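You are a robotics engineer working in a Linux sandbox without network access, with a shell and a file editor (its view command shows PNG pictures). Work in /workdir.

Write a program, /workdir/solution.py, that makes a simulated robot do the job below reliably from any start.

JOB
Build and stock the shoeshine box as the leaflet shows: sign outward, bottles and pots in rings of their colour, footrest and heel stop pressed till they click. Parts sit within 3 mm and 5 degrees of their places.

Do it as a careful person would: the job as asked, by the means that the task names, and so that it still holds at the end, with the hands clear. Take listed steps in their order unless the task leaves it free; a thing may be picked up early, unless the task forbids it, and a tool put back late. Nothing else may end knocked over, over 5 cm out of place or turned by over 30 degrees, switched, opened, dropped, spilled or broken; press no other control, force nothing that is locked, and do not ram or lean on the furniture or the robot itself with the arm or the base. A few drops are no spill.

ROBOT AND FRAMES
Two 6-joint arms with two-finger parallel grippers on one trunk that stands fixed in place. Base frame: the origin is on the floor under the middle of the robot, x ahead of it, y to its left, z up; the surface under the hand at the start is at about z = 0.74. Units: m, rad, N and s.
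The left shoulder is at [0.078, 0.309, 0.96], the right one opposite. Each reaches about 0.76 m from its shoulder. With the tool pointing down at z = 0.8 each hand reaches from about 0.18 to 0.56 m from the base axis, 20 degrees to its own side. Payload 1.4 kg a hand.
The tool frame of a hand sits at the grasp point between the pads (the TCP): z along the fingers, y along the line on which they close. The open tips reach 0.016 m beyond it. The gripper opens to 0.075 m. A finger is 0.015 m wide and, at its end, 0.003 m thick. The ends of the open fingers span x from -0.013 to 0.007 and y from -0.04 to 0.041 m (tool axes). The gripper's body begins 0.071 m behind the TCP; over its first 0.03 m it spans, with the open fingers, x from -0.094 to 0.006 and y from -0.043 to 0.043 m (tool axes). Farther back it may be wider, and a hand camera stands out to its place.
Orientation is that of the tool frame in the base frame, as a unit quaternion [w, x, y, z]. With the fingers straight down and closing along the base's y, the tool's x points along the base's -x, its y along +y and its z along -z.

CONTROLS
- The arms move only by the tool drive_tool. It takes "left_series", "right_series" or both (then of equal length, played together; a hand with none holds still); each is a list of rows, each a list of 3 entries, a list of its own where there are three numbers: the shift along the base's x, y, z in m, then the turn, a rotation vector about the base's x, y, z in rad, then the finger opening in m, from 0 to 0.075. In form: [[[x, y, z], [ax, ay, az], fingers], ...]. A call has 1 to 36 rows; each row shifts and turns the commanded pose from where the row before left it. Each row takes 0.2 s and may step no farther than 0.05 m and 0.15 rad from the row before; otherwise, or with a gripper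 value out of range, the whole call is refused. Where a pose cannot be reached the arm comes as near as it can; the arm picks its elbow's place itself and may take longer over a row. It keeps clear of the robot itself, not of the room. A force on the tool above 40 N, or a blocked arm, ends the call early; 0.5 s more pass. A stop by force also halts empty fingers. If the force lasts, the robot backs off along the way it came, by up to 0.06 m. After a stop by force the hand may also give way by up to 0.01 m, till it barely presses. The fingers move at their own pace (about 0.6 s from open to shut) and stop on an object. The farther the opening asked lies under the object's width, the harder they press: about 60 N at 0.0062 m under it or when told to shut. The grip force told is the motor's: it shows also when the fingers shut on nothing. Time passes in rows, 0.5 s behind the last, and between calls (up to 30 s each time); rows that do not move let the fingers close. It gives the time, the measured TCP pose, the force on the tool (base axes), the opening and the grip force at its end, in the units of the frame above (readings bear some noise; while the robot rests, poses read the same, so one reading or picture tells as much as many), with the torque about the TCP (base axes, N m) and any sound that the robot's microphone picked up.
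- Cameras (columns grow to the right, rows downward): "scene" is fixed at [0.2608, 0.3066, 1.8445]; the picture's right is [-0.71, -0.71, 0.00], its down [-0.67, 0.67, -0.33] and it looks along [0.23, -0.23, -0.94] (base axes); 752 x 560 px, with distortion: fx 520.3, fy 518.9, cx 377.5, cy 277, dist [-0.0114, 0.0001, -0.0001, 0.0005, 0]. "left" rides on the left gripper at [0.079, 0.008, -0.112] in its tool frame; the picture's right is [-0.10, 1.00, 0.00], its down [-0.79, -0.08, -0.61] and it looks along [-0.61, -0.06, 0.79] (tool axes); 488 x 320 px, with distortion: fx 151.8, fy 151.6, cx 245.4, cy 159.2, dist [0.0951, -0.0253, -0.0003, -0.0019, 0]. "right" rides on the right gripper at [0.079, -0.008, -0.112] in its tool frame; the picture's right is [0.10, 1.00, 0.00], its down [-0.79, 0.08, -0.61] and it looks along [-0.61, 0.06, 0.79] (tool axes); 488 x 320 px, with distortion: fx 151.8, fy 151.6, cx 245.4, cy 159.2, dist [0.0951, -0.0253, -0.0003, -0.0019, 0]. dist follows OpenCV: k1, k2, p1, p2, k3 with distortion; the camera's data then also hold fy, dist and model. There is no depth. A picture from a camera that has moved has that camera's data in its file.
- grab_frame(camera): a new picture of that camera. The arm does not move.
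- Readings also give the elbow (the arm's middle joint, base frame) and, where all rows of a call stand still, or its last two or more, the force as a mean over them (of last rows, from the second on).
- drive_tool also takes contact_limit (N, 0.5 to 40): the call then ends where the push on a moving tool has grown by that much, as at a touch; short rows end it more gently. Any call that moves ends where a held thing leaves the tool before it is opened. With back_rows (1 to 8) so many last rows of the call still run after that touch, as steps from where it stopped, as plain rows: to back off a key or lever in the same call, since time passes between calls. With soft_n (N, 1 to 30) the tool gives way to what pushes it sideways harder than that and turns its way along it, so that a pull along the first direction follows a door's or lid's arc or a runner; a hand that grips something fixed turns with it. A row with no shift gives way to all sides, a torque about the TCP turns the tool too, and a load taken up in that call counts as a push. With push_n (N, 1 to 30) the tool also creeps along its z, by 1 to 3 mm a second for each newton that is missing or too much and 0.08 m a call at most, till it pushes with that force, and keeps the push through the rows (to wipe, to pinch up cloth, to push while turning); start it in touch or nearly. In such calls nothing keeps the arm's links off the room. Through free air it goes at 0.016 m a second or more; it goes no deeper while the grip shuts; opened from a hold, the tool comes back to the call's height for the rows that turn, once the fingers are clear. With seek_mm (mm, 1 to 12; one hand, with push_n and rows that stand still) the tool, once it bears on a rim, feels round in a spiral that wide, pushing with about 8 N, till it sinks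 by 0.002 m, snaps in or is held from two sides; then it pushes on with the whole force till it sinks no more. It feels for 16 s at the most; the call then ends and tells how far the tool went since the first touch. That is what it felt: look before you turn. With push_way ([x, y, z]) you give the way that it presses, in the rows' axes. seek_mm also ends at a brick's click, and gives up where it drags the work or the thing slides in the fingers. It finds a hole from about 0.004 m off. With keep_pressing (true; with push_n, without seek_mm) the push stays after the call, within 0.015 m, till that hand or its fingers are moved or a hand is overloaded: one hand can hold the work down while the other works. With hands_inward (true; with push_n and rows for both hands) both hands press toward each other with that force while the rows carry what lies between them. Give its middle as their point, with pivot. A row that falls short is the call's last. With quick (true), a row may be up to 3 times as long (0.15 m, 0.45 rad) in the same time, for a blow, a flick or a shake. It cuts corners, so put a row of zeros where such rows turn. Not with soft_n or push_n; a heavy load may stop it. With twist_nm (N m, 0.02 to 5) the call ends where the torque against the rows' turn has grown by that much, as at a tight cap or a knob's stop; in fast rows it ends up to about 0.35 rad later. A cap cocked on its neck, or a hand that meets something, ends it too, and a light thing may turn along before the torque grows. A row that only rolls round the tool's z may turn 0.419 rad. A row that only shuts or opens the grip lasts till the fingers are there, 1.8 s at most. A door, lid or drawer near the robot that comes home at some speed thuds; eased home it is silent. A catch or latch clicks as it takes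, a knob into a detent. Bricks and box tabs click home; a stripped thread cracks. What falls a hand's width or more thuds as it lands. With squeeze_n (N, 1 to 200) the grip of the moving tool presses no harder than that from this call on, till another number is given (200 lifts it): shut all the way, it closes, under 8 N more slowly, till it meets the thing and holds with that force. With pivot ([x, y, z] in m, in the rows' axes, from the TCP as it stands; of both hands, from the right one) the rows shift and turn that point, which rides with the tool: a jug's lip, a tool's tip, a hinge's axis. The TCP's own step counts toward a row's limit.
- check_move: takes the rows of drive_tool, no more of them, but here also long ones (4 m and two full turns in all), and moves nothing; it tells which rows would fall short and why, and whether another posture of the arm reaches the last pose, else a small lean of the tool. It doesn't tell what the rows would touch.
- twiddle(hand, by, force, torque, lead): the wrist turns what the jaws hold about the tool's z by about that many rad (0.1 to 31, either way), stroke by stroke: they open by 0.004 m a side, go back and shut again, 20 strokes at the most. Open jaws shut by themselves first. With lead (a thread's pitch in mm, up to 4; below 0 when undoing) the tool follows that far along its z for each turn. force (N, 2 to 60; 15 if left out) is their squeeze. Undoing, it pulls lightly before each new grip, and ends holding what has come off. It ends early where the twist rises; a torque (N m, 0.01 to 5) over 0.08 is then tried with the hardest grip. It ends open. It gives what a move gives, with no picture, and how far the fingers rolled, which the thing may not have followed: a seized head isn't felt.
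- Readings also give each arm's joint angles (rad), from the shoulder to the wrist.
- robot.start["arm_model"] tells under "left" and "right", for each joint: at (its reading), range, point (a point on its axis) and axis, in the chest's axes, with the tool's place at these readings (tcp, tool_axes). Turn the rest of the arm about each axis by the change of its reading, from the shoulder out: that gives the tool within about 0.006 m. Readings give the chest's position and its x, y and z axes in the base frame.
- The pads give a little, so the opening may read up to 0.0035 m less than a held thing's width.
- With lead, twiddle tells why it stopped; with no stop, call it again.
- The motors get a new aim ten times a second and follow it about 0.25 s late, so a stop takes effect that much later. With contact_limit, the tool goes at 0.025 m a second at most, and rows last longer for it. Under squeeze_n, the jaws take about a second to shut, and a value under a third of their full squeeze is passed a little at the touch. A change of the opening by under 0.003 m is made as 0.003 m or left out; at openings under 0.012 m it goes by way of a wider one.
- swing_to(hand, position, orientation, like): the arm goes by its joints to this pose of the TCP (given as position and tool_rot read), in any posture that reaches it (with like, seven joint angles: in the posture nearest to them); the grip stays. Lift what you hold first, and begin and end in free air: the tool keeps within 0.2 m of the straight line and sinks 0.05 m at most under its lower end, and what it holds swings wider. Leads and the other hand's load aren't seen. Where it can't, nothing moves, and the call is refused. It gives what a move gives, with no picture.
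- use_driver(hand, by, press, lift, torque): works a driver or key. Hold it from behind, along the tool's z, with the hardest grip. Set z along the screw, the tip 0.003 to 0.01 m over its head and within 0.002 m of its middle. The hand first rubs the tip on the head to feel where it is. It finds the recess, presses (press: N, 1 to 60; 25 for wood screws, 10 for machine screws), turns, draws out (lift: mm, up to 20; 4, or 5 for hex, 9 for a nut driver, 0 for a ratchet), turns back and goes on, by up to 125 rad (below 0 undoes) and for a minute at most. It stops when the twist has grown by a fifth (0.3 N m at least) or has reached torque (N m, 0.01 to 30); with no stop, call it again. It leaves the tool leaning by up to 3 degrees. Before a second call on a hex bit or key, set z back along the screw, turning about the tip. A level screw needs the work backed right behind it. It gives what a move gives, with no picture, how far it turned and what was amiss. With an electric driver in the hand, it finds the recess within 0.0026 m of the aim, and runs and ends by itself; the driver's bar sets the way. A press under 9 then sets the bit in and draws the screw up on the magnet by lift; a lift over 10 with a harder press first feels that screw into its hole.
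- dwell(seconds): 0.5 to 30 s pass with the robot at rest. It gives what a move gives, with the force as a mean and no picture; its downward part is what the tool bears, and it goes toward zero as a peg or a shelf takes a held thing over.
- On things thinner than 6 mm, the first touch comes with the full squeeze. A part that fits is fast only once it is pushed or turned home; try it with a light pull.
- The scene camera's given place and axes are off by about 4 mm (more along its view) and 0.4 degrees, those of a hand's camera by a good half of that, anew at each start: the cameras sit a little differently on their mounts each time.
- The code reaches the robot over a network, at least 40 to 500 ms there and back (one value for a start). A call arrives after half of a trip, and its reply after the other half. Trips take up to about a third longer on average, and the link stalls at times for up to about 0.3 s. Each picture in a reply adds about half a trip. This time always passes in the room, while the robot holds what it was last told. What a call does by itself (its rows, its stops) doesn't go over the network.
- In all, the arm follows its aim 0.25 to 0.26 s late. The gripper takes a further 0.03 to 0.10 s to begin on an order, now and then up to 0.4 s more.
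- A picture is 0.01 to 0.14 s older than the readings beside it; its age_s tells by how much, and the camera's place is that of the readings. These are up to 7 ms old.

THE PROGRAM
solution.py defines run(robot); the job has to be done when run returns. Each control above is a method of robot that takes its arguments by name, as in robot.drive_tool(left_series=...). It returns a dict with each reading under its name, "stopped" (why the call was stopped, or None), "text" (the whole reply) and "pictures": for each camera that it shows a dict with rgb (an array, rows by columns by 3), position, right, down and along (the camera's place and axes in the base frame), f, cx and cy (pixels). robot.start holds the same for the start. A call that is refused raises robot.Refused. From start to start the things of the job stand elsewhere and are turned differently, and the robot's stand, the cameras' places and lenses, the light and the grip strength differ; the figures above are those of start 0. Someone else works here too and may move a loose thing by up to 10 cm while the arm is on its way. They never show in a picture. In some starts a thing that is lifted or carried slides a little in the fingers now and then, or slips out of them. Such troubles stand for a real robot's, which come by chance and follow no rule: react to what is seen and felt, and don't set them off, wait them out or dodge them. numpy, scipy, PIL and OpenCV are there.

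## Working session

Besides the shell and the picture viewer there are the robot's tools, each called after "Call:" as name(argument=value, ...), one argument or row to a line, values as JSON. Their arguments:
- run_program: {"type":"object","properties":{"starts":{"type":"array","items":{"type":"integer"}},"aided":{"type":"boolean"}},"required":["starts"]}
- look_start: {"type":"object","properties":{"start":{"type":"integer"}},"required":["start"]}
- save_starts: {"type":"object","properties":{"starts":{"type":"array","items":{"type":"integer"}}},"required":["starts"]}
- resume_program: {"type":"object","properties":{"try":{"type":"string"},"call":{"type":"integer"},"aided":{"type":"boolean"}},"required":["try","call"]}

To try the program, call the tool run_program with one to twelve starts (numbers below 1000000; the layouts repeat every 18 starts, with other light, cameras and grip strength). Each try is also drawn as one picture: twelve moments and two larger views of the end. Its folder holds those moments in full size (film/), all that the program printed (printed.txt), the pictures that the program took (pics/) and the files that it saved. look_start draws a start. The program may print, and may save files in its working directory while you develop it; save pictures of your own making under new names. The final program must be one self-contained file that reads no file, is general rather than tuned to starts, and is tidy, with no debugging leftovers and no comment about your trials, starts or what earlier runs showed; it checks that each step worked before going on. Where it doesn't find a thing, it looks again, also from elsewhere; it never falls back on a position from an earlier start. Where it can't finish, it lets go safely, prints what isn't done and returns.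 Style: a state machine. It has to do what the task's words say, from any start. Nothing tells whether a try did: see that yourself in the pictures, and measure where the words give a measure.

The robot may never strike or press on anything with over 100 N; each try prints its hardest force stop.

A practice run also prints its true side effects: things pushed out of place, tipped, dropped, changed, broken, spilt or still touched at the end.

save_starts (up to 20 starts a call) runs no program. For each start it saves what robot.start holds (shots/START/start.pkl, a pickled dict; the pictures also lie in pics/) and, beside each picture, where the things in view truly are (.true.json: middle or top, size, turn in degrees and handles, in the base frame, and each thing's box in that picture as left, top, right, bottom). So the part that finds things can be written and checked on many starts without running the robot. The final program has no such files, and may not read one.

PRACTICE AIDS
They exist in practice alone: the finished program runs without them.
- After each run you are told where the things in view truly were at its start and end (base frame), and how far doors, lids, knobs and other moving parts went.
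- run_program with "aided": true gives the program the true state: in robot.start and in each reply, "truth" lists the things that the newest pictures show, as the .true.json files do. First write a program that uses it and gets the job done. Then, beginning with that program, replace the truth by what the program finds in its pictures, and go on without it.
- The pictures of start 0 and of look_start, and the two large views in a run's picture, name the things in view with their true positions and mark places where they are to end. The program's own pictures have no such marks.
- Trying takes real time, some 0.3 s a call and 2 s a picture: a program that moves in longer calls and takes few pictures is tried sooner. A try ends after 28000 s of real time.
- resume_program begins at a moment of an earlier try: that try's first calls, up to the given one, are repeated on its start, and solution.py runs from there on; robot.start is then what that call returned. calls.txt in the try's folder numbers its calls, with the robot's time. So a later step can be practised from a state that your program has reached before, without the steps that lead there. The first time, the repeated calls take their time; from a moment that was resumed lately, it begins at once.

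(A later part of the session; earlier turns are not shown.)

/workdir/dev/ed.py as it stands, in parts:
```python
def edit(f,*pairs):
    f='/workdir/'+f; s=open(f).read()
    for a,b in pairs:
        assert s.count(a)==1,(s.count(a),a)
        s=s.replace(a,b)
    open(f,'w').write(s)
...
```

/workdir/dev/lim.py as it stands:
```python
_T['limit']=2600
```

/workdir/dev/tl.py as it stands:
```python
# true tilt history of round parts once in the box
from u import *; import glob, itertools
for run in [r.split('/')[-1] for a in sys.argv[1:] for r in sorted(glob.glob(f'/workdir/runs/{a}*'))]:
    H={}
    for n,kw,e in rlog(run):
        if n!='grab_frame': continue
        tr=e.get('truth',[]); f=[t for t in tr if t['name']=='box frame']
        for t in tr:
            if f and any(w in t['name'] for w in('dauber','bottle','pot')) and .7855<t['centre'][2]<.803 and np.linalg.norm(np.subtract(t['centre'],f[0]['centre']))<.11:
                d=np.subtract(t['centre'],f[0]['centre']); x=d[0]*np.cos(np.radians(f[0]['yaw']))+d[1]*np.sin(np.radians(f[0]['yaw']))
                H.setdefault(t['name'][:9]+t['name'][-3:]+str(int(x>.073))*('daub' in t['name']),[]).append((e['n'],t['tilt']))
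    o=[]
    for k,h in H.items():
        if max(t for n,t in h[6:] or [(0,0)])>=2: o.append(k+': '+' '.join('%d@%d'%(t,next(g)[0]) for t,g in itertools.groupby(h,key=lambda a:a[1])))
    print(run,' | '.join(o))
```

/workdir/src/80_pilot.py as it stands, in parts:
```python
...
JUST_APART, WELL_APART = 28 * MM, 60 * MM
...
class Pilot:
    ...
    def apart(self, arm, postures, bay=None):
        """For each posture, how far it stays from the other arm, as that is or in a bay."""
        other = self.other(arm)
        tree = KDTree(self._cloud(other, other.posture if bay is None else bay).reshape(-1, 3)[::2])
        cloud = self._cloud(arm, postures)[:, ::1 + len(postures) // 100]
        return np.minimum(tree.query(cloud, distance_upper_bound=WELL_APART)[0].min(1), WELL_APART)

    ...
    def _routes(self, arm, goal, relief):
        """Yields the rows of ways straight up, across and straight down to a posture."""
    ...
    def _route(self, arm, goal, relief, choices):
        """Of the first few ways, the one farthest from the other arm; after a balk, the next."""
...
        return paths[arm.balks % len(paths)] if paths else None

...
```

View /workdir/v/ov.png

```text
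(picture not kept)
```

```bash
cd /workdir/dev && python - <<'EOF'
from ed import *
edit('src/80_pilot.py',
('''        paths = sorted(itertools.islice(self._routes(arm, goal, relief), choices + arm.balks),
                       key=lambda path: ((WELL_APART - self.apart(arm, path)) ** 8).sum())
''','''        paths = itertools.islice(self._routes(arm, goal, relief), 4 if arm.balks else choices)
        paths = sorted(paths, key=lambda path: ((WELL_APART - self.apart(arm, path)) ** 8).sum())
'''))
EOF
cd ..; ./build.sh dev/rec.py dev/lim.py; python -c "import ast;ast.parse(open('solution.py').read())"; df -h /workdir | tail -1
```

```text
/dev/vda        252G  7.9G   74G  10% /
```

Call:
run_program(
  starts=[84,67,69,70,71,72,73,74,75,76,77,78],
  aided=true,
)

```text
start 84: the program ran to its end; ended at 1494 s after 799 calls; force stops 0; side effects: none; picture: runs/034_start84/film.png
truly, at the start (base frame, m): box frame middle [0.455, 0.028, 0.811], turned -88.0 degrees; sign panel middle [0.505, 0.335, 0.765], turned -90.0 degrees; long panel middle [0.585, 0.335, 0.765], turned -90.0 degrees; end panel middle [0.545, 0.41, 0.765], turned -90.0 degrees; end panel middle [0.545, 0.26, 0.765], turned -90.0 degrees; brown dye bottle middle [0.631, -0.172, 0.787], turned 123.0 degrees; black dye bottle middle [0.547, -0.217, 0.787], turned -68.0 degrees; white dye bottle middle [0.508, -0.455, 0.787], turned -131.0 degrees; round dauber middle [0.426, -0.236, 0.788], turned 48.0 degrees; round dauber middle [0.463, -0.157, 0.788], turned 117.0 degrees; black cream pot middle [0.428, -0.314, 0.777], turned 145.0 degrees; red cream pot middle [0.284, -0.266, 0.777], turned -106.0 degrees; brown cream pot middle [0.709, -0.33, 0.777], turned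 157.0 degrees; well deck middle [0.355, 0.335, 0.76], turned -90.0 degrees; buffing brush middle [0.33, -0.378, 0.755], turned -29.0 degrees; pillar middle [0.614, 0.054, 0.775], turned 131.0 degrees
truly, at the end (base frame, m): box frame middle [0.455, 0.028, 0.811], turned -89.0 degrees; sign panel middle [0.385, 0.027, 0.773], turned -89.0 degrees; end panel middle [0.457, -0.09, 0.773], turned -179.0 degrees; brown dye bottle middle [0.406, 0.108, 0.799], turned 126.0 degrees; black dye bottle middle [0.408, 0.061, 0.799], turned -37.0 degrees; white dye bottle middle [0.409, 0.015, 0.799], turned -42.0 degrees; round dauber middle [0.409, -0.028, 0.8], turned 131.0 degrees; round dauber middle [0.41, -0.067, 0.8], turned -162.0 degrees; black cream pot middle [0.496, 0.09, 0.789], turned -125.0 degrees; red cream pot middle [0.5, 0.029, 0.789], turned -144.0 degrees; brown cream pot middle [0.5, -0.034, 0.789], turned 115.0 degrees; well deck middle [0.455, 0.027, 0.798], turned -89.0 degrees; buffing brush middle [0.454, 0.027, 0.812], turned 92.0 degrees; pillar middle [0.457, -0.057, 0.837], turned 132.0 degrees; pillar middle [0.453, 0.112, 0.837], turned -18.0 degrees; footrest middle [0.455, 0.026, 0.881], turned -89.0 degrees
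The box is built and stocked.
calls 799 real 2555 cpu 337

start 67: the program ran to its end; ended at 1704 s after 832 calls; force stops 0; side effects: none; picture: runs/034_start67/film.png
truly, at the start (base frame, m): box frame middle [0.447, 0.017, 0.811], turned 89.0 degrees; sign panel middle [0.505, 0.335, 0.765], turned -90.0 degrees; long panel middle [0.585, 0.335, 0.765], turned -90.0 degrees; end panel middle [0.545, 0.41, 0.765], turned -90.0 degrees; end panel middle [0.545, 0.26, 0.765], turned -90.0 degrees; brown dye bottle middle [0.547, -0.266, 0.787], turned -89.0 degrees; black dye bottle middle [0.507, -0.16, 0.787], turned -57.0 degrees; white dye bottle middle [0.434, -0.31, 0.787], turned 112.0 degrees; round dauber middle [0.386, -0.158, 0.788], turned -81.0 degrees; round dauber middle [0.356, -0.327, 0.788], turned -80.0 degrees; black cream pot middle [0.59, -0.135, 0.777], turned -133.0 degrees; red cream pot middle [0.562, -0.395, 0.777], turned 177.0 degrees; brown cream pot middle [0.481, -0.247, 0.777], turned -33.0 degrees; well deck middle [0.355, 0.335, 0.76], turned -90.0 degrees; buffing brush middle [0.415, -0.458, 0.755], turned 60.0 degrees; pillar middle [0.361, -0.236, 0.775], turned -43.0 degrees
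truly, at the end (base frame, m): box frame middle [0.447, 0.017, 0.811], turned 89.0 degrees; long panel middle [0.376, 0.018, 0.773], turned -91.0 degrees; end panel middle [0.444, -0.102, 0.773], turned -1.0 degrees; end panel middle [0.448, 0.135, 0.773], turned -1.0 degrees; brown dye bottle middle [0.492, -0.066, 0.799], turned -46.0 degrees; black dye bottle middle [0.493, -0.021, 0.799], turned -142.0 degrees; white dye bottle middle [0.492, 0.024, 0.799], turned -171.0 degrees; round dauber middle [0.492, 0.07, 0.8], turned -52.0 degrees; round dauber middle [0.492, 0.108, 0.8], turned 19.0 degrees; black cream pot middle [0.401, -0.045, 0.789], turned -160.0 degrees; red cream pot middle [0.402, 0.016, 0.789], turned -128.0 degrees; brown cream pot middle [0.405, 0.079, 0.789], turned -35.0 degrees; well deck middle [0.446, 0.016, 0.798], turned 89.0 degrees; buffing brush middle [0.446, 0.014, 0.812], turned 91.0 degrees; pillar middle [0.445, -0.069, 0.837], turned -25.0 degrees; pillar middle [0.448, 0.101, 0.837], turned 175.0 degrees
The box is built and stocked.
calls 832 real 2677 cpu 355

start 69: the program ran to its end; ended at 1852 s after 922 calls; force stops 0; side effects: none; picture: runs/034_start69/film.png
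truly, at the start (base frame, m): box frame middle [0.554, 0.016, 0.811], turned 86.0 degrees; sign panel middle [0.505, 0.335, 0.765], turned -90.0 degrees; long panel middle [0.585, 0.335, 0.765], turned -90.0 degrees; end panel middle [0.545, 0.41, 0.765], turned -90.0 degrees; end panel middle [0.545, 0.26, 0.765], turned -90.0 degrees; brown dye bottle middle [0.299, -0.418, 0.787], turned 17.0 degrees; black dye bottle middle [0.257, -0.153, 0.787], turned 31.0 degrees; white dye bottle middle [0.428, -0.353, 0.787], turned -83.0 degrees; round dauber middle [0.394, -0.175, 0.788], turned -26.0 degrees; round dauber middle [0.224, 0.044, 0.788], turned -127.0 degrees; black cream pot middle [0.446, -0.46, 0.777], turned 47.0 degrees; red cream pot middle [0.672, -0.247, 0.777], turned -87.0 degrees; brown cream pot middle [0.3, -0.062, 0.777], turned 120.0 degrees; well deck middle [0.355, 0.335, 0.76], turned -90.0 degrees; buffing brush middle [0.344, -0.325, 0.755], turned -20.0 degrees; pillar middle [0.489, -0.157, 0.775], turned 177.0 degrees
truly, at the end (base frame, m): box frame middle [0.516, 0.031, 0.811], turned 95.0 degrees; long panel middle [0.445, 0.025, 0.773], turned 95.0 degrees; end panel middle [0.505, 0.148, 0.773], turned -175.0 degrees; end panel middle [0.526, -0.087, 0.773], turned 5.0 degrees; brown dye bottle middle [0.568, -0.048, 0.799], turned 30.0 degrees; black dye bottle middle [0.564, -0.001, 0.799], turned 83.0 degrees; white dye bottle middle [0.561, 0.045, 0.799], turned -43.0 degrees; round dauber middle [0.557, 0.089, 0.8], turned 28.0 degrees; round dauber middle [0.553, 0.128, 0.8], turned -16.0 degrees; black cream pot middle [0.477, -0.036, 0.789], turned 34.0 degrees; red cream pot middle [0.471, 0.026, 0.789], turned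 -51.0 degrees; brown cream pot middle [0.465, 0.089, 0.789], turned -141.0 degrees; well deck middle [0.515, 0.031, 0.798], turned 95.0 degrees; buffing brush middle [0.514, 0.03, 0.812], turned 96.0 degrees; pillar middle [0.508, 0.115, 0.837], turned -136.0 degrees; pillar middle [0.523, -0.054, 0.837], turned -94.0 degrees
The box is built and stocked.
calls 922 real 2990 cpu 444

start 70: the program ran to its end; ended at 1645 s after 685 calls; force stops 0; side effects: none; picture: runs/034_start70/film.png
truly, at the start (base frame, m): box frame middle [0.423, -0.02, 0.811], turned 99.0 degrees; sign panel middle [0.455, 0.285, 0.765], turned -90.0 degrees; long panel middle [0.535, 0.285, 0.765], turned -90.0 degrees; end panel middle [0.495, 0.36, 0.765], turned -90.0 degrees; end panel middle [0.495, 0.21, 0.765], turned -90.0 degrees; brown dye bottle middle [0.267, -0.269, 0.787], turned -2.0 degrees; black dye bottle middle [0.275, -0.366, 0.787], turned -32.0 degrees; white dye bottle middle [0.572, -0.273, 0.787], turned -37.0 degrees; round dauber middle [0.439, -0.32, 0.788], turned -106.0 degrees; round dauber middle [0.667, -0.386, 0.788], turned 156.0 degrees; black cream pot middle [0.388, -0.266, 0.777], turned 7.0 degrees; red cream pot middle [0.422, -0.485, 0.777], turned 64.0 degrees; brown cream pot middle [0.413, -0.405, 0.777], turned -6.0 degrees; well deck middle [0.305, 0.285, 0.76], turned -90.0 degrees; buffing brush middle [0.342, -0.359, 0.755], turned -92.0 degrees; pillar middle [0.453, -0.22, 0.775], turned 177.0 degrees
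truly, at the end (base frame, m): box frame middle [0.423, -0.02, 0.811], turned 99.0 degrees; long panel middle [0.353, -0.031, 0.773], turned -81.0 degrees; end panel middle [0.441, -0.136, 0.773], turned -171.0 degrees; brown dye bottle middle [0.481, -0.093, 0.799], turned -5.0 degrees; black dye bottle middle [0.472, -0.049, 0.799], turned 6.0 degrees; white dye bottle middle [0.465, -0.004, 0.799], turned -5.0 degrees; round dauber middle [0.459, 0.04, 0.8], turned -70.0 degrees; round dauber middle [0.452, 0.078, 0.8], turned -92.0 degrees; black cream pot middle [0.389, -0.089, 0.789], turned 144.0 degrees; red cream pot middle [0.379, -0.027, 0.789], turned 153.0 degrees; brown cream pot middle [0.369, 0.033, 0.789], turned 60.0 degrees; well deck middle [0.422, -0.02, 0.798], turned 99.0 degrees; buffing brush middle [0.421, -0.021, 0.812], turned 99.0 degrees; pillar middle [0.436, -0.104, 0.837], turned -167.0 degrees; pillar middle [0.409, 0.064, 0.837], turned 151.0 degrees; footrest middle [0.423, -0.018, 0.881], turned 99.0 degrees
The box is built and stocked.
calls 685 real 2460 cpu 294

start 71: the program ran to its end; ended at 1405 s after 705 calls; force stops 0; side effects: none; picture: runs/034_start71/film.png
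truly, at the start (base frame, m): box frame middle [0.39, 0.105, 0.811], turned -94.0 degrees; sign panel middle [0.455, 0.435, 0.765], turned -90.0 degrees; long panel middle [0.535, 0.435, 0.765], turned -90.0 degrees; end panel middle [0.495, 0.51, 0.765], turned -90.0 degrees; end panel middle [0.495, 0.36, 0.765], turned -90.0 degrees; brown dye bottle middle [0.303, -0.07, 0.787], turned 20.0 degrees; black dye bottle middle [0.529, -0.133, 0.787], turned -167.0 degrees; white dye bottle middle [0.293, -0.13, 0.787], turned 27.0 degrees; round dauber middle [0.531, 0.069, 0.788], turned 143.0 degrees; round dauber middle [0.362, -0.202, 0.788], turned -18.0 degrees; black cream pot middle [0.612, -0.143, 0.777], turned -87.0 degrees; red cream pot middle [0.557, 0.174, 0.777], turned 69.0 degrees; brown cream pot middle [0.299, -0.216, 0.777], turned -42.0 degrees; well deck middle [0.305, 0.435, 0.76], turned -90.0 degrees; buffing brush middle [0.421, -0.289, 0.755], turned 0.0 degrees; pillar middle [0.424, -0.37, 0.775], turned -145.0 degrees
truly, at the end (base frame, m): box frame middle [0.39, 0.094, 0.811], turned -95.0 degrees; sign panel middle [0.32, 0.1, 0.773], turned -95.0 degrees; end panel middle [0.379, -0.023, 0.773], turned 175.0 degrees; end panel middle [0.4, 0.211, 0.773], turned 175.0 degrees; brown dye bottle middle [0.35, 0.18, 0.799], turned 72.0 degrees; black dye bottle middle [0.347, 0.134, 0.799], turned -127.0 degrees; white dye bottle middle [0.343, 0.088, 0.799], turned -24.0 degrees; round dauber middle [0.335, 0.007, 0.8], turned 82.0 degrees; round dauber middle [0.338, 0.044, 0.8], turned 34.0 degrees; black cream pot middle [0.438, 0.151, 0.789], turned -17.0 degrees; red cream pot middle [0.434, 0.091, 0.789], turned -4.0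 degrees; brown cream pot middle [0.427, 0.028, 0.789], turned -16.0 degrees; well deck middle [0.389, 0.094, 0.798], turned -95.0 degrees; buffing brush middle [0.388, 0.092, 0.812], turned 85.0 degrees; pillar middle [0.383, 0.01, 0.837], turned -85.0 degrees; pillar middle [0.397, 0.179, 0.837], turned 142.0 degrees
The box is built and stocked.
calls 705 real 2362 cpu 342

start 72: the program ran to its end; ended at 1565 s after 797 calls; force stops 0; side effects: none; picture: runs/034_start72/film.png
truly, at the start (base frame, m): box frame middle [0.447, 0.077, 0.811], turned -91.0 degrees; sign panel middle [0.505, 0.385, 0.765], turned -90.0 degrees; long panel middle [0.585, 0.385, 0.765], turned -90.0 degrees; end panel middle [0.545, 0.46, 0.765], turned -90.0 degrees; end panel middle [0.545, 0.31, 0.765], turned -90.0 degrees; brown dye bottle middle [0.271, -0.144, 0.787], turned 157.0 degrees; black dye bottle middle [0.331, -0.167, 0.787], turned -107.0 degrees; white dye bottle middle [0.302, -0.08, 0.787], turned -134.0 degrees; round dauber middle [0.652, -0.294, 0.788], turned -134.0 degrees; round dauber middle [0.704, -0.097, 0.788], turned -81.0 degrees; black cream pot middle [0.392, -0.232, 0.777], turned -29.0 degrees; red cream pot middle [0.473, -0.27, 0.777], turned 34.0 degrees; brown cream pot middle [0.537, -0.399, 0.777], turned 5.0 degrees; well deck middle [0.355, 0.385, 0.76], turned -90.0 degrees; buffing brush middle [0.293, -0.266, 0.755], turned -131.0 degrees; pillar middle [0.594, -0.008, 0.775], turned -72.0 degrees
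truly, at the end (base frame, m): box frame middle [0.447, 0.077, 0.811], turned -91.0 degrees; sign panel middle [0.377, 0.078, 0.773], turned -91.0 degrees; end panel middle [0.445, -0.041, 0.773], turned 178.0 degrees; end panel middle [0.45, 0.195, 0.773], turned 178.0 degrees; brown dye bottle middle [0.404, 0.16, 0.799], turned 152.0 degrees; black dye bottle middle [0.401, 0.114, 0.799], turned -70.0 degrees; white dye bottle middle [0.4, 0.068, 0.799], turned -158.0 degrees; round dauber middle [0.398, 0.023, 0.8], turned -94.0 degrees; round dauber middle [0.397, -0.015, 0.8], turned -8.0 degrees; black cream pot middle [0.492, 0.138, 0.789], turned 92.0 degrees; red cream pot middle [0.491, 0.076, 0.789], turned 74.0 degrees; brown cream pot middle [0.49, 0.014, 0.789], turned 38.0 degrees; well deck middle [0.447, 0.076, 0.798], turned -91.0 degrees; buffing brush middle [0.446, 0.075, 0.812], turned -92.0 degrees; pillar middle [0.444, -0.008, 0.837], turned -40.0 degrees; pillar middle [0.449, 0.161, 0.837], turned -107.0 degrees
The box is built and stocked.
calls 797 real 2575 cpu 311

start 73: the program ran to its end; ended at 1508 s after 789 calls; force stops 0; side effects: none; picture: runs/034_start73/film.png
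truly, at the start (base frame, m): box frame middle [0.393, 0.065, 0.811], turned -89.0 degrees; sign panel middle [0.455, 0.385, 0.765], turned -90.0 degrees; long panel middle [0.535, 0.385, 0.765], turned -90.0 degrees; end panel middle [0.495, 0.46, 0.765], turned -90.0 degrees; end panel middle [0.495, 0.31, 0.765], turned -90.0 degrees; brown dye bottle middle [0.282, -0.4, 0.787], turned -58.0 degrees; black dye bottle middle [0.36, -0.351, 0.787], turned 110.0 degrees; white dye bottle middle [0.285, -0.22, 0.787], turned 39.0 degrees; round dauber middle [0.553, -0.026, 0.788], turned 133.0 degrees; round dauber middle [0.512, -0.112, 0.788], turned 156.0 degrees; black cream pot middle [0.543, 0.086, 0.777], turned 22.0 degrees; red cream pot middle [0.49, -0.194, 0.777], turned 101.0 degrees; brown cream pot middle [0.406, -0.164, 0.777], turned -91.0 degrees; well deck middle [0.305, 0.385, 0.76], turned -90.0 degrees; buffing brush middle [0.517, -0.375, 0.755], turned 171.0 degrees; pillar middle [0.34, -0.293, 0.775], turned -98.0 degrees
truly, at the end (base frame, m): box frame middle [0.393, 0.065, 0.811], turned -89.0 degrees; sign panel middle [0.322, 0.063, 0.773], turned -89.0 degrees; end panel middle [0.396, -0.053, 0.773], turned -178.0 degrees; end panel middle [0.389, 0.183, 0.773], turned -179.0 degrees; brown dye bottle middle [0.344, 0.144, 0.799], turned -51.0 degrees; black dye bottle middle [0.345, 0.098, 0.799], turned -134.0 degrees; white dye bottle middle [0.346, 0.053, 0.799], turned 132.0 degrees; round dauber middle [0.348, -0.03, 0.8], turned -169.0 degrees; round dauber middle [0.348, 0.007, 0.8], turned -133.0 degrees; black cream pot middle [0.434, 0.128, 0.789], turned 16.0 degrees; red cream pot middle [0.436, 0.065, 0.789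], turned 153.0 degrees; brown cream pot middle [0.438, 0.004, 0.789], turned -41.0 degrees; well deck middle [0.392, 0.064, 0.798], turned -89.0 degrees; buffing brush middle [0.391, 0.063, 0.812], turned -88.0 degrees; pillar middle [0.39, 0.149, 0.837], turned -96.0 degrees; pillar middle [0.395, -0.021, 0.837], turned -109.0 degrees
The box is built and stocked.
calls 789 real 2567 cpu 365

start 74: the program ran to its end; ended at 1575 s after 767 calls; force stops 0; side effects: none; picture: runs/034_start74/film.png
truly, at the start (base frame, m): box frame middle [0.456, 0.15, 0.811], turned -92.0 degrees; sign panel middle [0.505, 0.485, 0.765], turned -90.0 degrees; long panel middle [0.585, 0.485, 0.765], turned -90.0 degrees; end panel middle [0.545, 0.56, 0.765], turned -90.0 degrees; end panel middle [0.545, 0.41, 0.765], turned -90.0 degrees; brown dye bottle middle [0.253, -0.146, 0.787], turned 98.0 degrees; black dye bottle middle [0.484, -0.125, 0.787], turned -121.0 degrees; white dye bottle middle [0.315, -0.105, 0.787], turned 24.0 degrees; round dauber middle [0.281, -0.007, 0.788], turned -26.0 degrees; round dauber middle [0.377, -0.031, 0.788], turned 121.0 degrees; black cream pot middle [0.597, 0.298, 0.777], turned -81.0 degrees; red cream pot middle [0.415, -0.103, 0.777], turned 144.0 degrees; brown cream pot middle [0.637, -0.196, 0.777], turned 170.0 degrees; well deck middle [0.355, 0.485, 0.76], turned -90.0 degrees; buffing brush middle [0.289, -0.307, 0.755], turned 82.0 degrees; pillar middle [0.623, 0.16, 0.775], turned 55.0 degrees
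truly, at the end (base frame, m): box frame middle [0.456, 0.15, 0.811], turned -92.0 degrees; sign panel middle [0.386, 0.154, 0.773], turned -92.0 degrees; end panel middle [0.451, 0.032, 0.773], turned 177.0 degrees; brown dye bottle middle [0.413, 0.234, 0.799], turned 163.0 degrees; black dye bottle middle [0.412, 0.189, 0.799], turned -81.0 degrees; white dye bottle middle [0.41, 0.141, 0.799], turned 83.0 degrees; round dauber middle [0.405, 0.059, 0.8], turned -48.0 degrees; round dauber middle [0.407, 0.099, 0.8], turned 134.0 degrees; black cream pot middle [0.501, 0.211, 0.789], turned -102.0 degrees; red cream pot middle [0.499, 0.149, 0.789], turned 172.0 degrees; brown cream pot middle [0.496, 0.085, 0.789], turned -163.0 degrees; well deck middle [0.456, 0.15, 0.798], turned -92.0 degrees; buffing brush middle [0.455, 0.149, 0.812], turned -93.0 degrees; pillar middle [0.452, 0.065, 0.837], turned 62.0 degrees; pillar middle [0.459, 0.235, 0.837], turned -23.0 degrees; footrest middle [0.456, 0.148, 0.881], turned -93.0 degrees
The box is built and stocked.
calls 767 real 2524 cpu 390

start 75: the program ran to its end; ended at 1434 s after 673 calls; force stops 0; side effects: none; picture: runs/034_start75/film.png
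truly, at the start (base frame, m): box frame middle [0.441, 0.057, 0.811], turned -88.0 degrees; sign panel middle [0.505, 0.385, 0.765], turned -90.0 degrees; long panel middle [0.585, 0.385, 0.765], turned -90.0 degrees; end panel middle [0.545, 0.46, 0.765], turned -90.0 degrees; end panel middle [0.545, 0.31, 0.765], turned -90.0 degrees; brown dye bottle middle [0.271, -0.213, 0.787], turned 166.0 degrees; black dye bottle middle [0.264, -0.316, 0.787], turned -80.0 degrees; white dye bottle middle [0.484, -0.263, 0.787], turned 19.0 degrees; round dauber middle [0.529, -0.124, 0.788], turned -137.0 degrees; round dauber middle [0.309, -0.141, 0.788], turned 25.0 degrees; black cream pot middle [0.332, -0.3, 0.777], turned -93.0 degrees; red cream pot middle [0.646, -0.197, 0.777], turned 150.0 degrees; brown cream pot middle [0.619, -0.039, 0.777], turned 103.0 degrees; well deck middle [0.355, 0.385, 0.76], turned -90.0 degrees; buffing brush middle [0.393, -0.234, 0.755], turned 83.0 degrees; pillar middle [0.785, -0.135, 0.775], turned 57.0 degrees
truly, at the end (base frame, m): box frame middle [0.441, 0.058, 0.811], turned -89.0 degrees; sign panel middle [0.37, 0.056, 0.773], turned -89.0 degrees; end panel middle [0.443, -0.06, 0.773], turned -179.0 degrees; brown dye bottle middle [0.391, 0.139, 0.799], turned -140.0 degrees; black dye bottle middle [0.394, 0.093, 0.799], turned -73.0 degrees; white dye bottle middle [0.394, 0.046, 0.799], turned 59.0 degrees; round dauber middle [0.396, -0.036, 0.8], turned -161.0 degrees; round dauber middle [0.394, 0.003, 0.8], turned 58.0 degrees; black cream pot middle [0.481, 0.121, 0.789], turned 65.0 degrees; red cream pot middle [0.483, 0.058, 0.789], turned -164.0 degrees; brown cream pot middle [0.485, -0.002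, 0.789], turned 60.0 degrees; well deck middle [0.44, 0.058, 0.798], turned -88.0 degrees; buffing brush middle [0.439, 0.057, 0.812], turned 92.0 degrees; pillar middle [0.443, -0.027, 0.837], turned 87.0 degrees; pillar middle [0.438, 0.142, 0.837], turned -121.0 degrees; footrest middle [0.441, 0.056, 0.881], turned -88.0 degrees
The box is built and stocked.
calls 673 real 2366 cpu 312

start 76: the program ran to its end; ended at 1563 s after 735 calls; force stops 0; side effects: none; picture: runs/034_start76/film.png
truly, at the start (base frame, m): box frame middle [0.495, 0.078, 0.811], turned -95.0 degrees; sign panel middle [0.505, 0.385, 0.765], turned -90.0 degrees; long panel middle [0.585, 0.385, 0.765], turned -90.0 degrees; end panel middle [0.545, 0.46, 0.765], turned -90.0 degrees; end panel middle [0.545, 0.31, 0.765], turned -90.0 degrees; brown dye bottle middle [0.338, -0.212, 0.787], turned 97.0 degrees; black dye bottle middle [0.322, -0.267, 0.787], turned -154.0 degrees; white dye bottle middle [0.281, -0.167, 0.787], turned 153.0 degrees; round dauber middle [0.584, -0.357, 0.788], turned -3.0 degrees; round dauber middle [0.387, -0.228, 0.788], turned -110.0 degrees; black cream pot middle [0.602, -0.201, 0.777], turned -130.0 degrees; red cream pot middle [0.503, -0.124, 0.777], turned 114.0 degrees; brown cream pot middle [0.53, -0.4, 0.777], turned 173.0 degrees; well deck middle [0.355, 0.385, 0.76], turned -90.0 degrees; buffing brush middle [0.418, -0.345, 0.755], turned -6.0 degrees; pillar middle [0.635, 0.244, 0.775], turned -20.0 degrees
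truly, at the end (base frame, m): box frame middle [0.494, 0.078, 0.811], turned -95.0 degrees; sign panel middle [0.424, 0.085, 0.773], turned -95.0 degrees; end panel middle [0.483, -0.039, 0.773], turned 175.0 degrees; brown dye bottle middle [0.454, 0.164, 0.799], turned 139.0 degrees; black dye bottle middle [0.451, 0.119, 0.799], turned -106.0 degrees; white dye bottle middle [0.446, 0.071, 0.799], turned 146.0 degrees; round dauber middle [0.439, -0.011, 0.8], turned 0.0 degrees; round dauber middle [0.442, 0.028, 0.8], turned -48.0 degrees; black cream pot middle [0.542, 0.135, 0.789], turned -86.0 degrees; red cream pot middle [0.536, 0.073, 0.789], turned 143.0 degrees; brown cream pot middle [0.532, 0.012, 0.789], turned -154.0 degrees; well deck middle [0.494, 0.078, 0.798], turned -95.0 degrees; buffing brush middle [0.494, 0.078, 0.812], turned 85.0 degrees; pillar middle [0.502, 0.163, 0.837], turned 37.0 degrees; pillar middle [0.486, -0.007, 0.837], turned 73.0 degrees; footrest middle [0.494, 0.077, 0.881], turned -95.0 degrees
The box is built and stocked.
calls 735 real 2476 cpu 304

start 77: the program ran to its end; ended at 1622 s after 695 calls; force stops 0; side effects: none; picture: runs/034_start77/film.png
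truly, at the start (base frame, m): box frame middle [0.486, 0.185, 0.811], turned -84.0 degrees; sign panel middle [0.555, 0.485, 0.765], turned -90.0 degrees; long panel middle [0.635, 0.485, 0.765], turned -90.0 degrees; end panel middle [0.595, 0.56, 0.765], turned -90.0 degrees; end panel middle [0.595, 0.41, 0.765], turned -90.0 degrees; brown dye bottle middle [0.488, -0.174, 0.787], turned -83.0 degrees; black dye bottle middle [0.629, 0.023, 0.787], turned 47.0 degrees; white dye bottle middle [0.577, 0.007, 0.787], turned 90.0 degrees; round dauber middle [0.379, -0.026, 0.788], turned 107.0 degrees; round dauber middle [0.505, 0.006, 0.788], turned -64.0 degrees; black cream pot middle [0.652, -0.249, 0.777], turned 15.0 degrees; red cream pot middle [0.425, -0.172, 0.777], turned 134.0 degrees; brown cream pot middle [0.419, -0.244, 0.777], turned 156.0 degrees; well deck middle [0.405, 0.485, 0.76], turned -90.0 degrees; buffing brush middle [0.524, -0.109, 0.755], turned -8.0 degrees; pillar middle [0.316, -0.005, 0.775], turned -107.0 degrees
truly, at the end (base frame, m): box frame middle [0.486, 0.185, 0.811], turned -84.0 degrees; sign panel middle [0.416, 0.179, 0.773], turned -84.0 degrees; end panel middle [0.498, 0.068, 0.773], turned -174.0 degrees; brown dye bottle middle [0.431, 0.262, 0.799], turned -64.0 degrees; black dye bottle middle [0.435, 0.217, 0.799], turned 64.0 degrees; white dye bottle middle [0.44, 0.171, 0.799], turned 72.0 degrees; round dauber middle [0.443, 0.127, 0.8], turned 128.0 degrees; round dauber middle [0.448, 0.09, 0.8], turned -41.0 degrees; black cream pot middle [0.523, 0.25, 0.789], turned 136.0 degrees; red cream pot middle [0.528, 0.19, 0.789], turned 147.0 degrees; brown cream pot middle [0.534, 0.129, 0.789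], turned 127.0 degrees; well deck middle [0.485, 0.185, 0.798], turned -84.0 degrees; buffing brush middle [0.485, 0.186, 0.812], turned -84.0 degrees; pillar middle [0.477, 0.27, 0.837], turned -16.0 degrees; pillar middle [0.494, 0.101, 0.837], turned 83.0 degrees; footrest middle [0.486, 0.184, 0.881], turned -84.0 degrees
The box is built and stocked.
calls 695 real 2520 cpu 342

start 78: the program ran to its end; ended at 1647 s after 716 calls; force stops 0; side effects: none; picture: runs/034_start78/film.png
truly, at the start (base frame, m): box frame middle [0.447, 0.137, 0.811], turned -89.0 degrees; sign panel middle [0.505, 0.435, 0.765], turned -90.0 degrees; long panel middle [0.585, 0.435, 0.765], turned -90.0 degrees; end panel middle [0.545, 0.51, 0.765], turned -90.0 degrees; end panel middle [0.545, 0.36, 0.765], turned -90.0 degrees; brown dye bottle middle [0.317, -0.144, 0.787], turned -80.0 degrees; black dye bottle middle [0.451, -0.33, 0.787], turned -51.0 degrees; white dye bottle middle [0.45, -0.188, 0.787], turned -10.0 degrees; round dauber middle [0.53, -0.065, 0.788], turned 33.0 degrees; round dauber middle [0.636, -0.177, 0.788], turned 82.0 degrees; black cream pot middle [0.55, -0.319, 0.777], turned 178.0 degrees; red cream pot middle [0.585, 0.094, 0.777], turned -11.0 degrees; brown cream pot middle [0.633, -0.03, 0.777], turned -7.0 degrees; well deck middle [0.355, 0.435, 0.76], turned -90.0 degrees; buffing brush middle [0.334, -0.281, 0.755], turned -164.0 degrees; pillar middle [0.286, -0.051, 0.775], turned -20.0 degrees
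truly, at the end (base frame, m): box frame middle [0.447, 0.137, 0.811], turned -89.0 degrees; sign panel middle [0.376, 0.137, 0.773], turned -89.0 degrees; end panel middle [0.449, 0.019, 0.773], turned -179.0 degrees; end panel middle [0.445, 0.255, 0.773], turned 1.0 degrees; brown dye bottle middle [0.401, 0.219, 0.799], turned -33.0 degrees; black dye bottle middle [0.399, 0.172, 0.799], turned 22.0 degrees; white dye bottle middle [0.401, 0.127, 0.799], turned 22.0 degrees; round dauber middle [0.402, 0.083, 0.8], turned 27.0 degrees; round dauber middle [0.402, 0.045, 0.8], turned 72.0 degrees; black cream pot middle [0.49, 0.199, 0.789], turned -133.0 degrees; red cream pot middle [0.491, 0.138, 0.789], turned -6.0 degrees; brown cream pot middle [0.492, 0.077, 0.789], turned -79.0 degrees; well deck middle [0.447, 0.137, 0.798], turned -89.0 degrees; buffing brush middle [0.446, 0.136, 0.812], turned -89.0 degrees; pillar middle [0.445, 0.222, 0.837], turned 2.0 degrees; pillar middle [0.448, 0.053, 0.837], turned -93.0 degrees
The box is built and stocked.
calls 716 real 2528 cpu 316
```

```bash
cd /workdir; ls; ls runs | tail -20; cat build.sh; cd dev; export OMP_NUM_THREADS=1 OPENBLAS_NUM_THREADS=1; python sm.py -s 034 | head -80
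```

```text
build.sh
dev
lt.py
mont.py
pics
runs
shots
solution.py
src
start0
v
033_start5
033_start61
033_start62
033_start63
033_start64
033_start65
033_start66
033_start68
034_start67
034_start69
034_start70
034_start71
034_start72
034_start73
034_start74
034_start75
034_start76
034_start77
034_start78
034_start84
#!/bin/bash
# usage: build.sh [dev tail files]   (no argument: the final program, lines marked #DEV stripped)
cd /workdir
(cat src/*.py; echo "trace = seen = cheat = report = lambda *a: None") > dev/sol.py
if [ -n "$1" ]; then cat src/*.py "$@" > solution.py; else cat src/*.py | grep -v '#DEV' > solution.py; fi
## 034_start67 830 1693s The box is built and stocked. | calls 832 real 2677 cpu 355
24 heel stop: Lrelay(13,159d) s2 s1 
133 end panel 1: Lrelay(12,20d) s2 s-1 
153 end panel 1: R(2,-0d) W a <165 the end panel 1 is far off its way> SET_ASIDE@167 s3 s2 
447 black bottle: R(1,20d) <455 row 7 (right hand): the held thing left the tool; the comman> FIND@458 
463 black bottle: Rrelay(12,-70d) s4 s1 
622 brush: R(3,20d) W aaaaa e5 s-1 c2.4/2 
726 footrest: Rrelay(10,-10d) s4 s1 
743 footrest: L(0,20d) W aa e7 s3 P14! c1.2/0 
775 heel stop: L(2,55d) W aaaaa e6 s1 P14 P22 P30! c1.0/1 W W FINISH@830
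## 034_start69 921 1847s The box is built and stocked. | calls 922 real 2990 cpu 444
24 frame: Rrelay(0,-0d) <35 note drag [-2.1 1.4] 1.60> <37 note drag [-0.81 1.04] 0.72> 
130 end panel 2: Lrelay(13,-0d) s1 s0 
240 deck: L(2,30d) W aaa e6 s71 s38 s4 s3 s2 s2 c1.1/0 FIND@303 
673 footrest: Rrelay(10,-0d) s5 s0 
693 footrest: L(1,40d) W aa e5 s3 P14 P22! c1.0/0 
729 heel stop: Rrelay(12,120d) s3 s4 s2 
753 heel stop: R(2,55d) W aaaa e1 aaaaa e-1 aaa e-0 aaaaa e1 aaaaa e-0 aaa e-0 aaaa e6 s4 P14 P22 P30 P35 P39 W c1.6/4 
899 heel stop: L(2,45d) P14 P22! W c0.9/3 W W FINISH@921
## 034_start70 683 1633s The box is built and stocked. | calls 685 real 2460 cpu 294
24 sign panel: L(1,20d) W aaa e5 e4 s26 s4 s1 c1.4/2 FIND@72 
119 end panel 2: Lrelay(12,30d) s2 s-0 
583 footrest: R(5,-0d) W aaaa e5 s2 P14 P22! c0.9/0 
620 heel stop: Rrelay(11,-85d) s2 s2 
639 heel stop: L(2,55d) W aaaa e6 s1 P14 P22! c1.1/1 W W FINISH@683
## 034_start71 704 1400s The box is built and stocked. | calls 705 real 2362 cpu 342
254 red pot: L(0,20d) FIND@258 
612 footrest: L(2,30d) W aaaa e6 s4 P14 P22! c1.4/1 
646 heel stop: Rrelay(11,85d) s3 s2 
665 heel stop: R(1,55d) W aaaa e3 s2 P14 P22! c1.2/2 W W FINISH@704
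## 034_start72 796 1560s The box is built and stocked. | calls 797 real 2575 cpu 311
304 brown bottle: L(0,10d) <316 row 10 (left hand): the held thing left the tool; the comman> FIND@319 
693 footrest: L(10,-0d) W aa e3 s3 P14 P22! c0.5/0 
727 heel stop: Rrelay(11,90d) s2 s1 
752 heel stop: R(2,55d) W aaaaa e8 s1 P14 P22! c1.2/1 W W FINISH@796
## 034_start73 788 1503s The box is built and stocked. | calls 789 real 2567 cpu 365
180 deck: L(2,20d) <189 row 8 (left hand): the held thing left the tool; the command> FIND@192 
193 deck: L(3,15d) W aa e2 aa e0 aa e6 s67 s29 s5 s2 c0.9/0 
604 pillar 1: R(1,10d) aaaaa e0 W aaaaa e0 aaaaa e13 s35 s0 s0 c1.0/0 
685 footrest: L(2,10d) W aaa e7 s3 P14 P22! c2.1/0 
724 heel stop: Rrelay(11,95d) <729 right hand out of reach, approached as far as the arm can: r> <729 the right arm fell short> 
730 heel stop: Rrelay(11,90d) s3 s0 
751 heel stop: R(1,55d) W aaa e8 s1 P14 P22 P30! c2.2/2 W W FINISH@788
## 034_start74 766 1567s The box is built and stocked. | calls 767 real 2524 cpu 390
72 long panel: L(6,30d) W aaa e-0 e-0 aa e6 e6 s24 s3 s1 c1.3/2 FIND@128 
328 brown pot: R(3,30d) aaaaa e2 W aaa <360 the brown pot is far off its way> W aaa e9 s22 s4 s0 c1.1/0 
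548 brush: R(9,40d) FIND@552 
554 brush: R(4,30d) <563 row 7 (right hand): the held thing left the tool; the comman> FIND@566 
652 footrest: L(1,20d) W aa e6 s4 P14 P22! c1.4/0 
685 heel stop: Rrelay(11,-95d) s3 s1 
704 heel stop: R(2,55d) W aa <720 the heel stop is far off its way> SET_ASIDE@722 FIND@724 
747 heel stop: L(2,-25d) P14 P22! c1.3/3 W W FINISH@766
## 034_start75 672 1428s The box is built and stocked. | calls 673 real 2366 cpu 312
576 footrest: L(0,10d) W aa e5 s2 P14! c0.9/0 
606 heel stop: Rrelay(10,90d) s4 s1 
625 heel stop: R(1,55d) W aaa e2 aa e8 s2 P14 P22 P30! c0.8/0 W W FINISH@672
## 034_start76 734 1557s The box is built and stocked. | calls 735 real 2476 cpu 304
72 long panel: L(4,40d) W aaaaa e10 e13 s1 s-0 W c3.1/2 
410 white bottle: L(0,20d) aaa e11 s14 s3 s0 c1.3/1 FIND@442 
631 footrest: L(1,20d) W aa e1 aaa e1 aaa e5 s2 P14 P22! c1.5/0 
689 heel stop: R(2,55d) W aaaa e6 s2 P14 P22! W c1.4/1 W W FINISH@734
## 034_start77 693 1612s The box is built and stocked. | calls 695 real 2520 cpu 342
24 heel stop: Lrelay(15,120d) s4 s0 
280 black pot: Rrelay(11,30d) s4 s1 
623 footrest: L(2,20d) W aa e7 s3 P14 P22! c1.2/0 
650 heel stop: L(4,65d) W aaa e7 s2 P14 P22! c2.0/4 W W FINISH@693
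## 034_start78 715 1637s The box is built and stocked. | calls 716 real 2528 cpu 316
597 footrest: L(1,10d) W aaaaa e7 s3 P14 P22! c1.3/0 
637 heel stop: Rrelay(11,-70d) s3 s1 
656 heel stop: L(2,-35d) W aaa e5 s1 P14 P22 c1.5/1 
693 heel stop: L(1,15d) P14 P22! W c0.4/3 W W FINISH@715
## 034_start84 799 1494s The box is built and stocked. | calls 799 real 2555 cpu 337
<1 head pan, tilt: [0.056, 1.049]> <2 head pan, tilt: [0.056, 1.049]> <4 head pan, tilt: [0.056, 1.049]> <6 head pan, tilt: [0.056, 1.049]> <8 head pan, tilt: [0.056, 1.049]> <10 head pan, tilt: [0.056, 1.049]> <12 head pan, tilt: [0.056, 1.049]> <14 head pan, tilt: [0.056, 1.049]> <16 head pan, tilt: [0.056, 1.049]> <18 head pa
24 heel stop: Rrelay(13,-50d) <25 head pan, tilt: [0.056, 1.049]> <26 head pan, tilt: [0.056, 1.049]> <28 head pan, tilt: [0.056, 1.049]> <30 head pan, tilt: [0.056, 1.049]> <32 head pan, tilt: [0.056, 1.049]> <34 head pan, tilt: [0.056, 1.049]> <36 head pan, tilt: [0.056, 1.049]> <37 head pan, tilt: [0.056, 1.049]> <39 head pan
45 sign panel: L(1,-0d) <46 head pan, tilt: [0.056, 1.049]> <47 head pan, tilt: [0.056, 1.049]> <48 head pan, tilt: [0.056, 1.049]> <50 head pan, tilt: [0.056, 1.049]> <52 head pan, tilt: [0.056, 1.049]> <54 head pan, tilt: [0.056, 1.049]> <56 head pan, tilt: [0.056, 1.049]> W <58 head pan, tilt: [0.056, 1.049]> a <60 head pan, 
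87 long panel: L(3,20d) <88 head pan, tilt: [0.056, 1.049]> <89 head pan, tilt: [0.056, 1.049]> <90 head pan, tilt: [0.056, 1.049]> <91 head pan, tilt: [0.056, 1.049]> <93 head pan, tilt: [0.056, 1.049]> <95 head pan, tilt: [0.056, 1.049]> <97 head pan, tilt: [0.056, 1.049]> <99 head pan, tilt: [0.056, 1.049]> <101 head pan, til
135 end panel 2: L(2,-0d) <136 head pan, tilt: [0.056, 1.049]> <137 head pan, tilt: [0.056, 1.049]> <138 head pan, tilt: [0.056, 1.049]> <140 head pan, tilt: [0.056, 1.049]> <142 head pan, tilt: [0.056, 1.049]> <144 head pan, tilt: [0.056, 1.049]> W <146 head pan, tilt: [0.056, 1.049]> a <148 head pan, tilt: [0.056, 1.049]> a <1
178 end panel 1: L(5,50d) <179 head pan, tilt: [0.056, 1.049]> <180 head pan, tilt: [0.056, 1.049]> <181 head pan, tilt: [0.056, 1.049]> <183 head pan, tilt: [0.056, 1.049]> <185 head pan, tilt: [0.056, 1.049]> <187 head pan, tilt: [0.056, 1.049]> W <189 head pan, tilt: [0.056, 1.049]> a <191 head pan, tilt: [0.056, 1.049]> a <1
230 deck: L(1,20d) <231 head pan, tilt: [0.056, 1.049]> <232 head pan, tilt: [0.056, 1.049]> <233 head pan, tilt: [0.056, 1.049]> <235 head pan, tilt: [0.056, 1.049]> <237 head pan, tilt: [0.056, 1.049]> <239 head pan, tilt: [0.056, 1.049]> W <241 head pan, tilt: [0.056, 1.049]> a <243 head pan, tilt: [0.056, 1.049]> a <246 head
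279 red pot: R(1,30d) <280 head pan, tilt: [0.056, 1.049]> <281 head pan, tilt: [0.056, 1.049]> <282 head pan, tilt: [0.056, 1.049]> <284 head pan, tilt: [0.056, 1.049]> <286 head pan, tilt: [0.056, 1.049]> <288 head pan, tilt: [0.056, 1.049]> a <290 head pan, tilt: [0.056, 1.049]> a <292 head pan, tilt: [0.056, 1.049]> e6 <294 
```

```bash
cd /workdir/dev; export OMP_NUM_THREADS=1 OPENBLAS_NUM_THREADS=1; python fin.py 034 | head -60; python tl.py 034 | head -30; grep -c CHEAT ../runs/034_*/trace.txt; grep -c CHEAT ../runs/033_*/trace.txt
```

```text
034_start67 18 white bottle [-1.2, -2.2, -0.5] t0 y0; dauber 2 [-2.6, -0.2, 0.0] t0 y0; brush [-1.0, -3.0, -1.0] t0 y2
034_start69 17 brush [-2.0, -1.0, -1.0] t0 y1
034_start70 15 brush [-2.0, -1.0, -1.0] t0 y0
034_start71 17 brush [-2.0, -2.0, -1.0] t0 y0
034_start72 15 dauber 2 [-2.4, -0.8, 0.0] t0 y0; brush [-1.0, -2.0, -1.0] t0 y-1
034_start73 16 brown bottle [-1.6, -2.2, -0.5] t0 y0; black bottle [-1.4, -2.2, -0.5] t0 y0; dauber 1 [0.1, -3.2, 0.0] t0 y0; brush [-2.0, -2.0, -1.0] t0 y1
034_start74 18 brown pot [-1.8, -1.5, 0.0] t0 y0
034_start75 15 black pot [-2.9, 0.2, 0.0] t0 y0; brown bottle [-2.6, -0.2, -0.5] t0 y0; brush [-2.0, -1.0, -1.0] t0 y1
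034_start76 18 
034_start77 15 brown pot [-2.2, 1.1, 0.0] t0 y0; dauber 1 [-2.9, 0.5, 0.0] t0 y0; dauber 2 [-1.9, 1.3, 0.0] t0 y0
034_start78 17 
034_start84 15 
034_start67 brown crepot: 0@393 3@395 5@397 6@402 0@423
034_start69 
034_start70 
034_start71 
034_start72 
034_start73 
034_start74 
034_start75 
034_start76 
034_start77 
034_start78 
034_start84 round dauber1: 2@548 1@644 0@777
../runs/034_start67/trace.txt:0
../runs/034_start69/trace.txt:0
../runs/034_start70/trace.txt:0
../runs/034_start71/trace.txt:0
../runs/034_start72/trace.txt:0
../runs/034_start73/trace.txt:0
../runs/034_start74/trace.txt:0
../runs/034_start75/trace.txt:0
../runs/034_start76/trace.txt:0
../runs/034_start77/trace.txt:0
../runs/034_start78/trace.txt:0
../runs/034_start84/trace.txt:0
../runs/033_start37/trace.txt:0
../runs/033_start38/trace.txt:0
../runs/033_start39/trace.txt:0
../runs/033_start42/trace.txt:0
../runs/033_start5/trace.txt:0
../runs/033_start61/trace.txt:0
../runs/033_start62/trace.txt:0
../runs/033_start63/trace.txt:0
../runs/033_start64/trace.txt:0
../runs/033_start65/trace.txt:0
../runs/033_start66/trace.txt:0
../runs/033_start68/trace.txt:0
```

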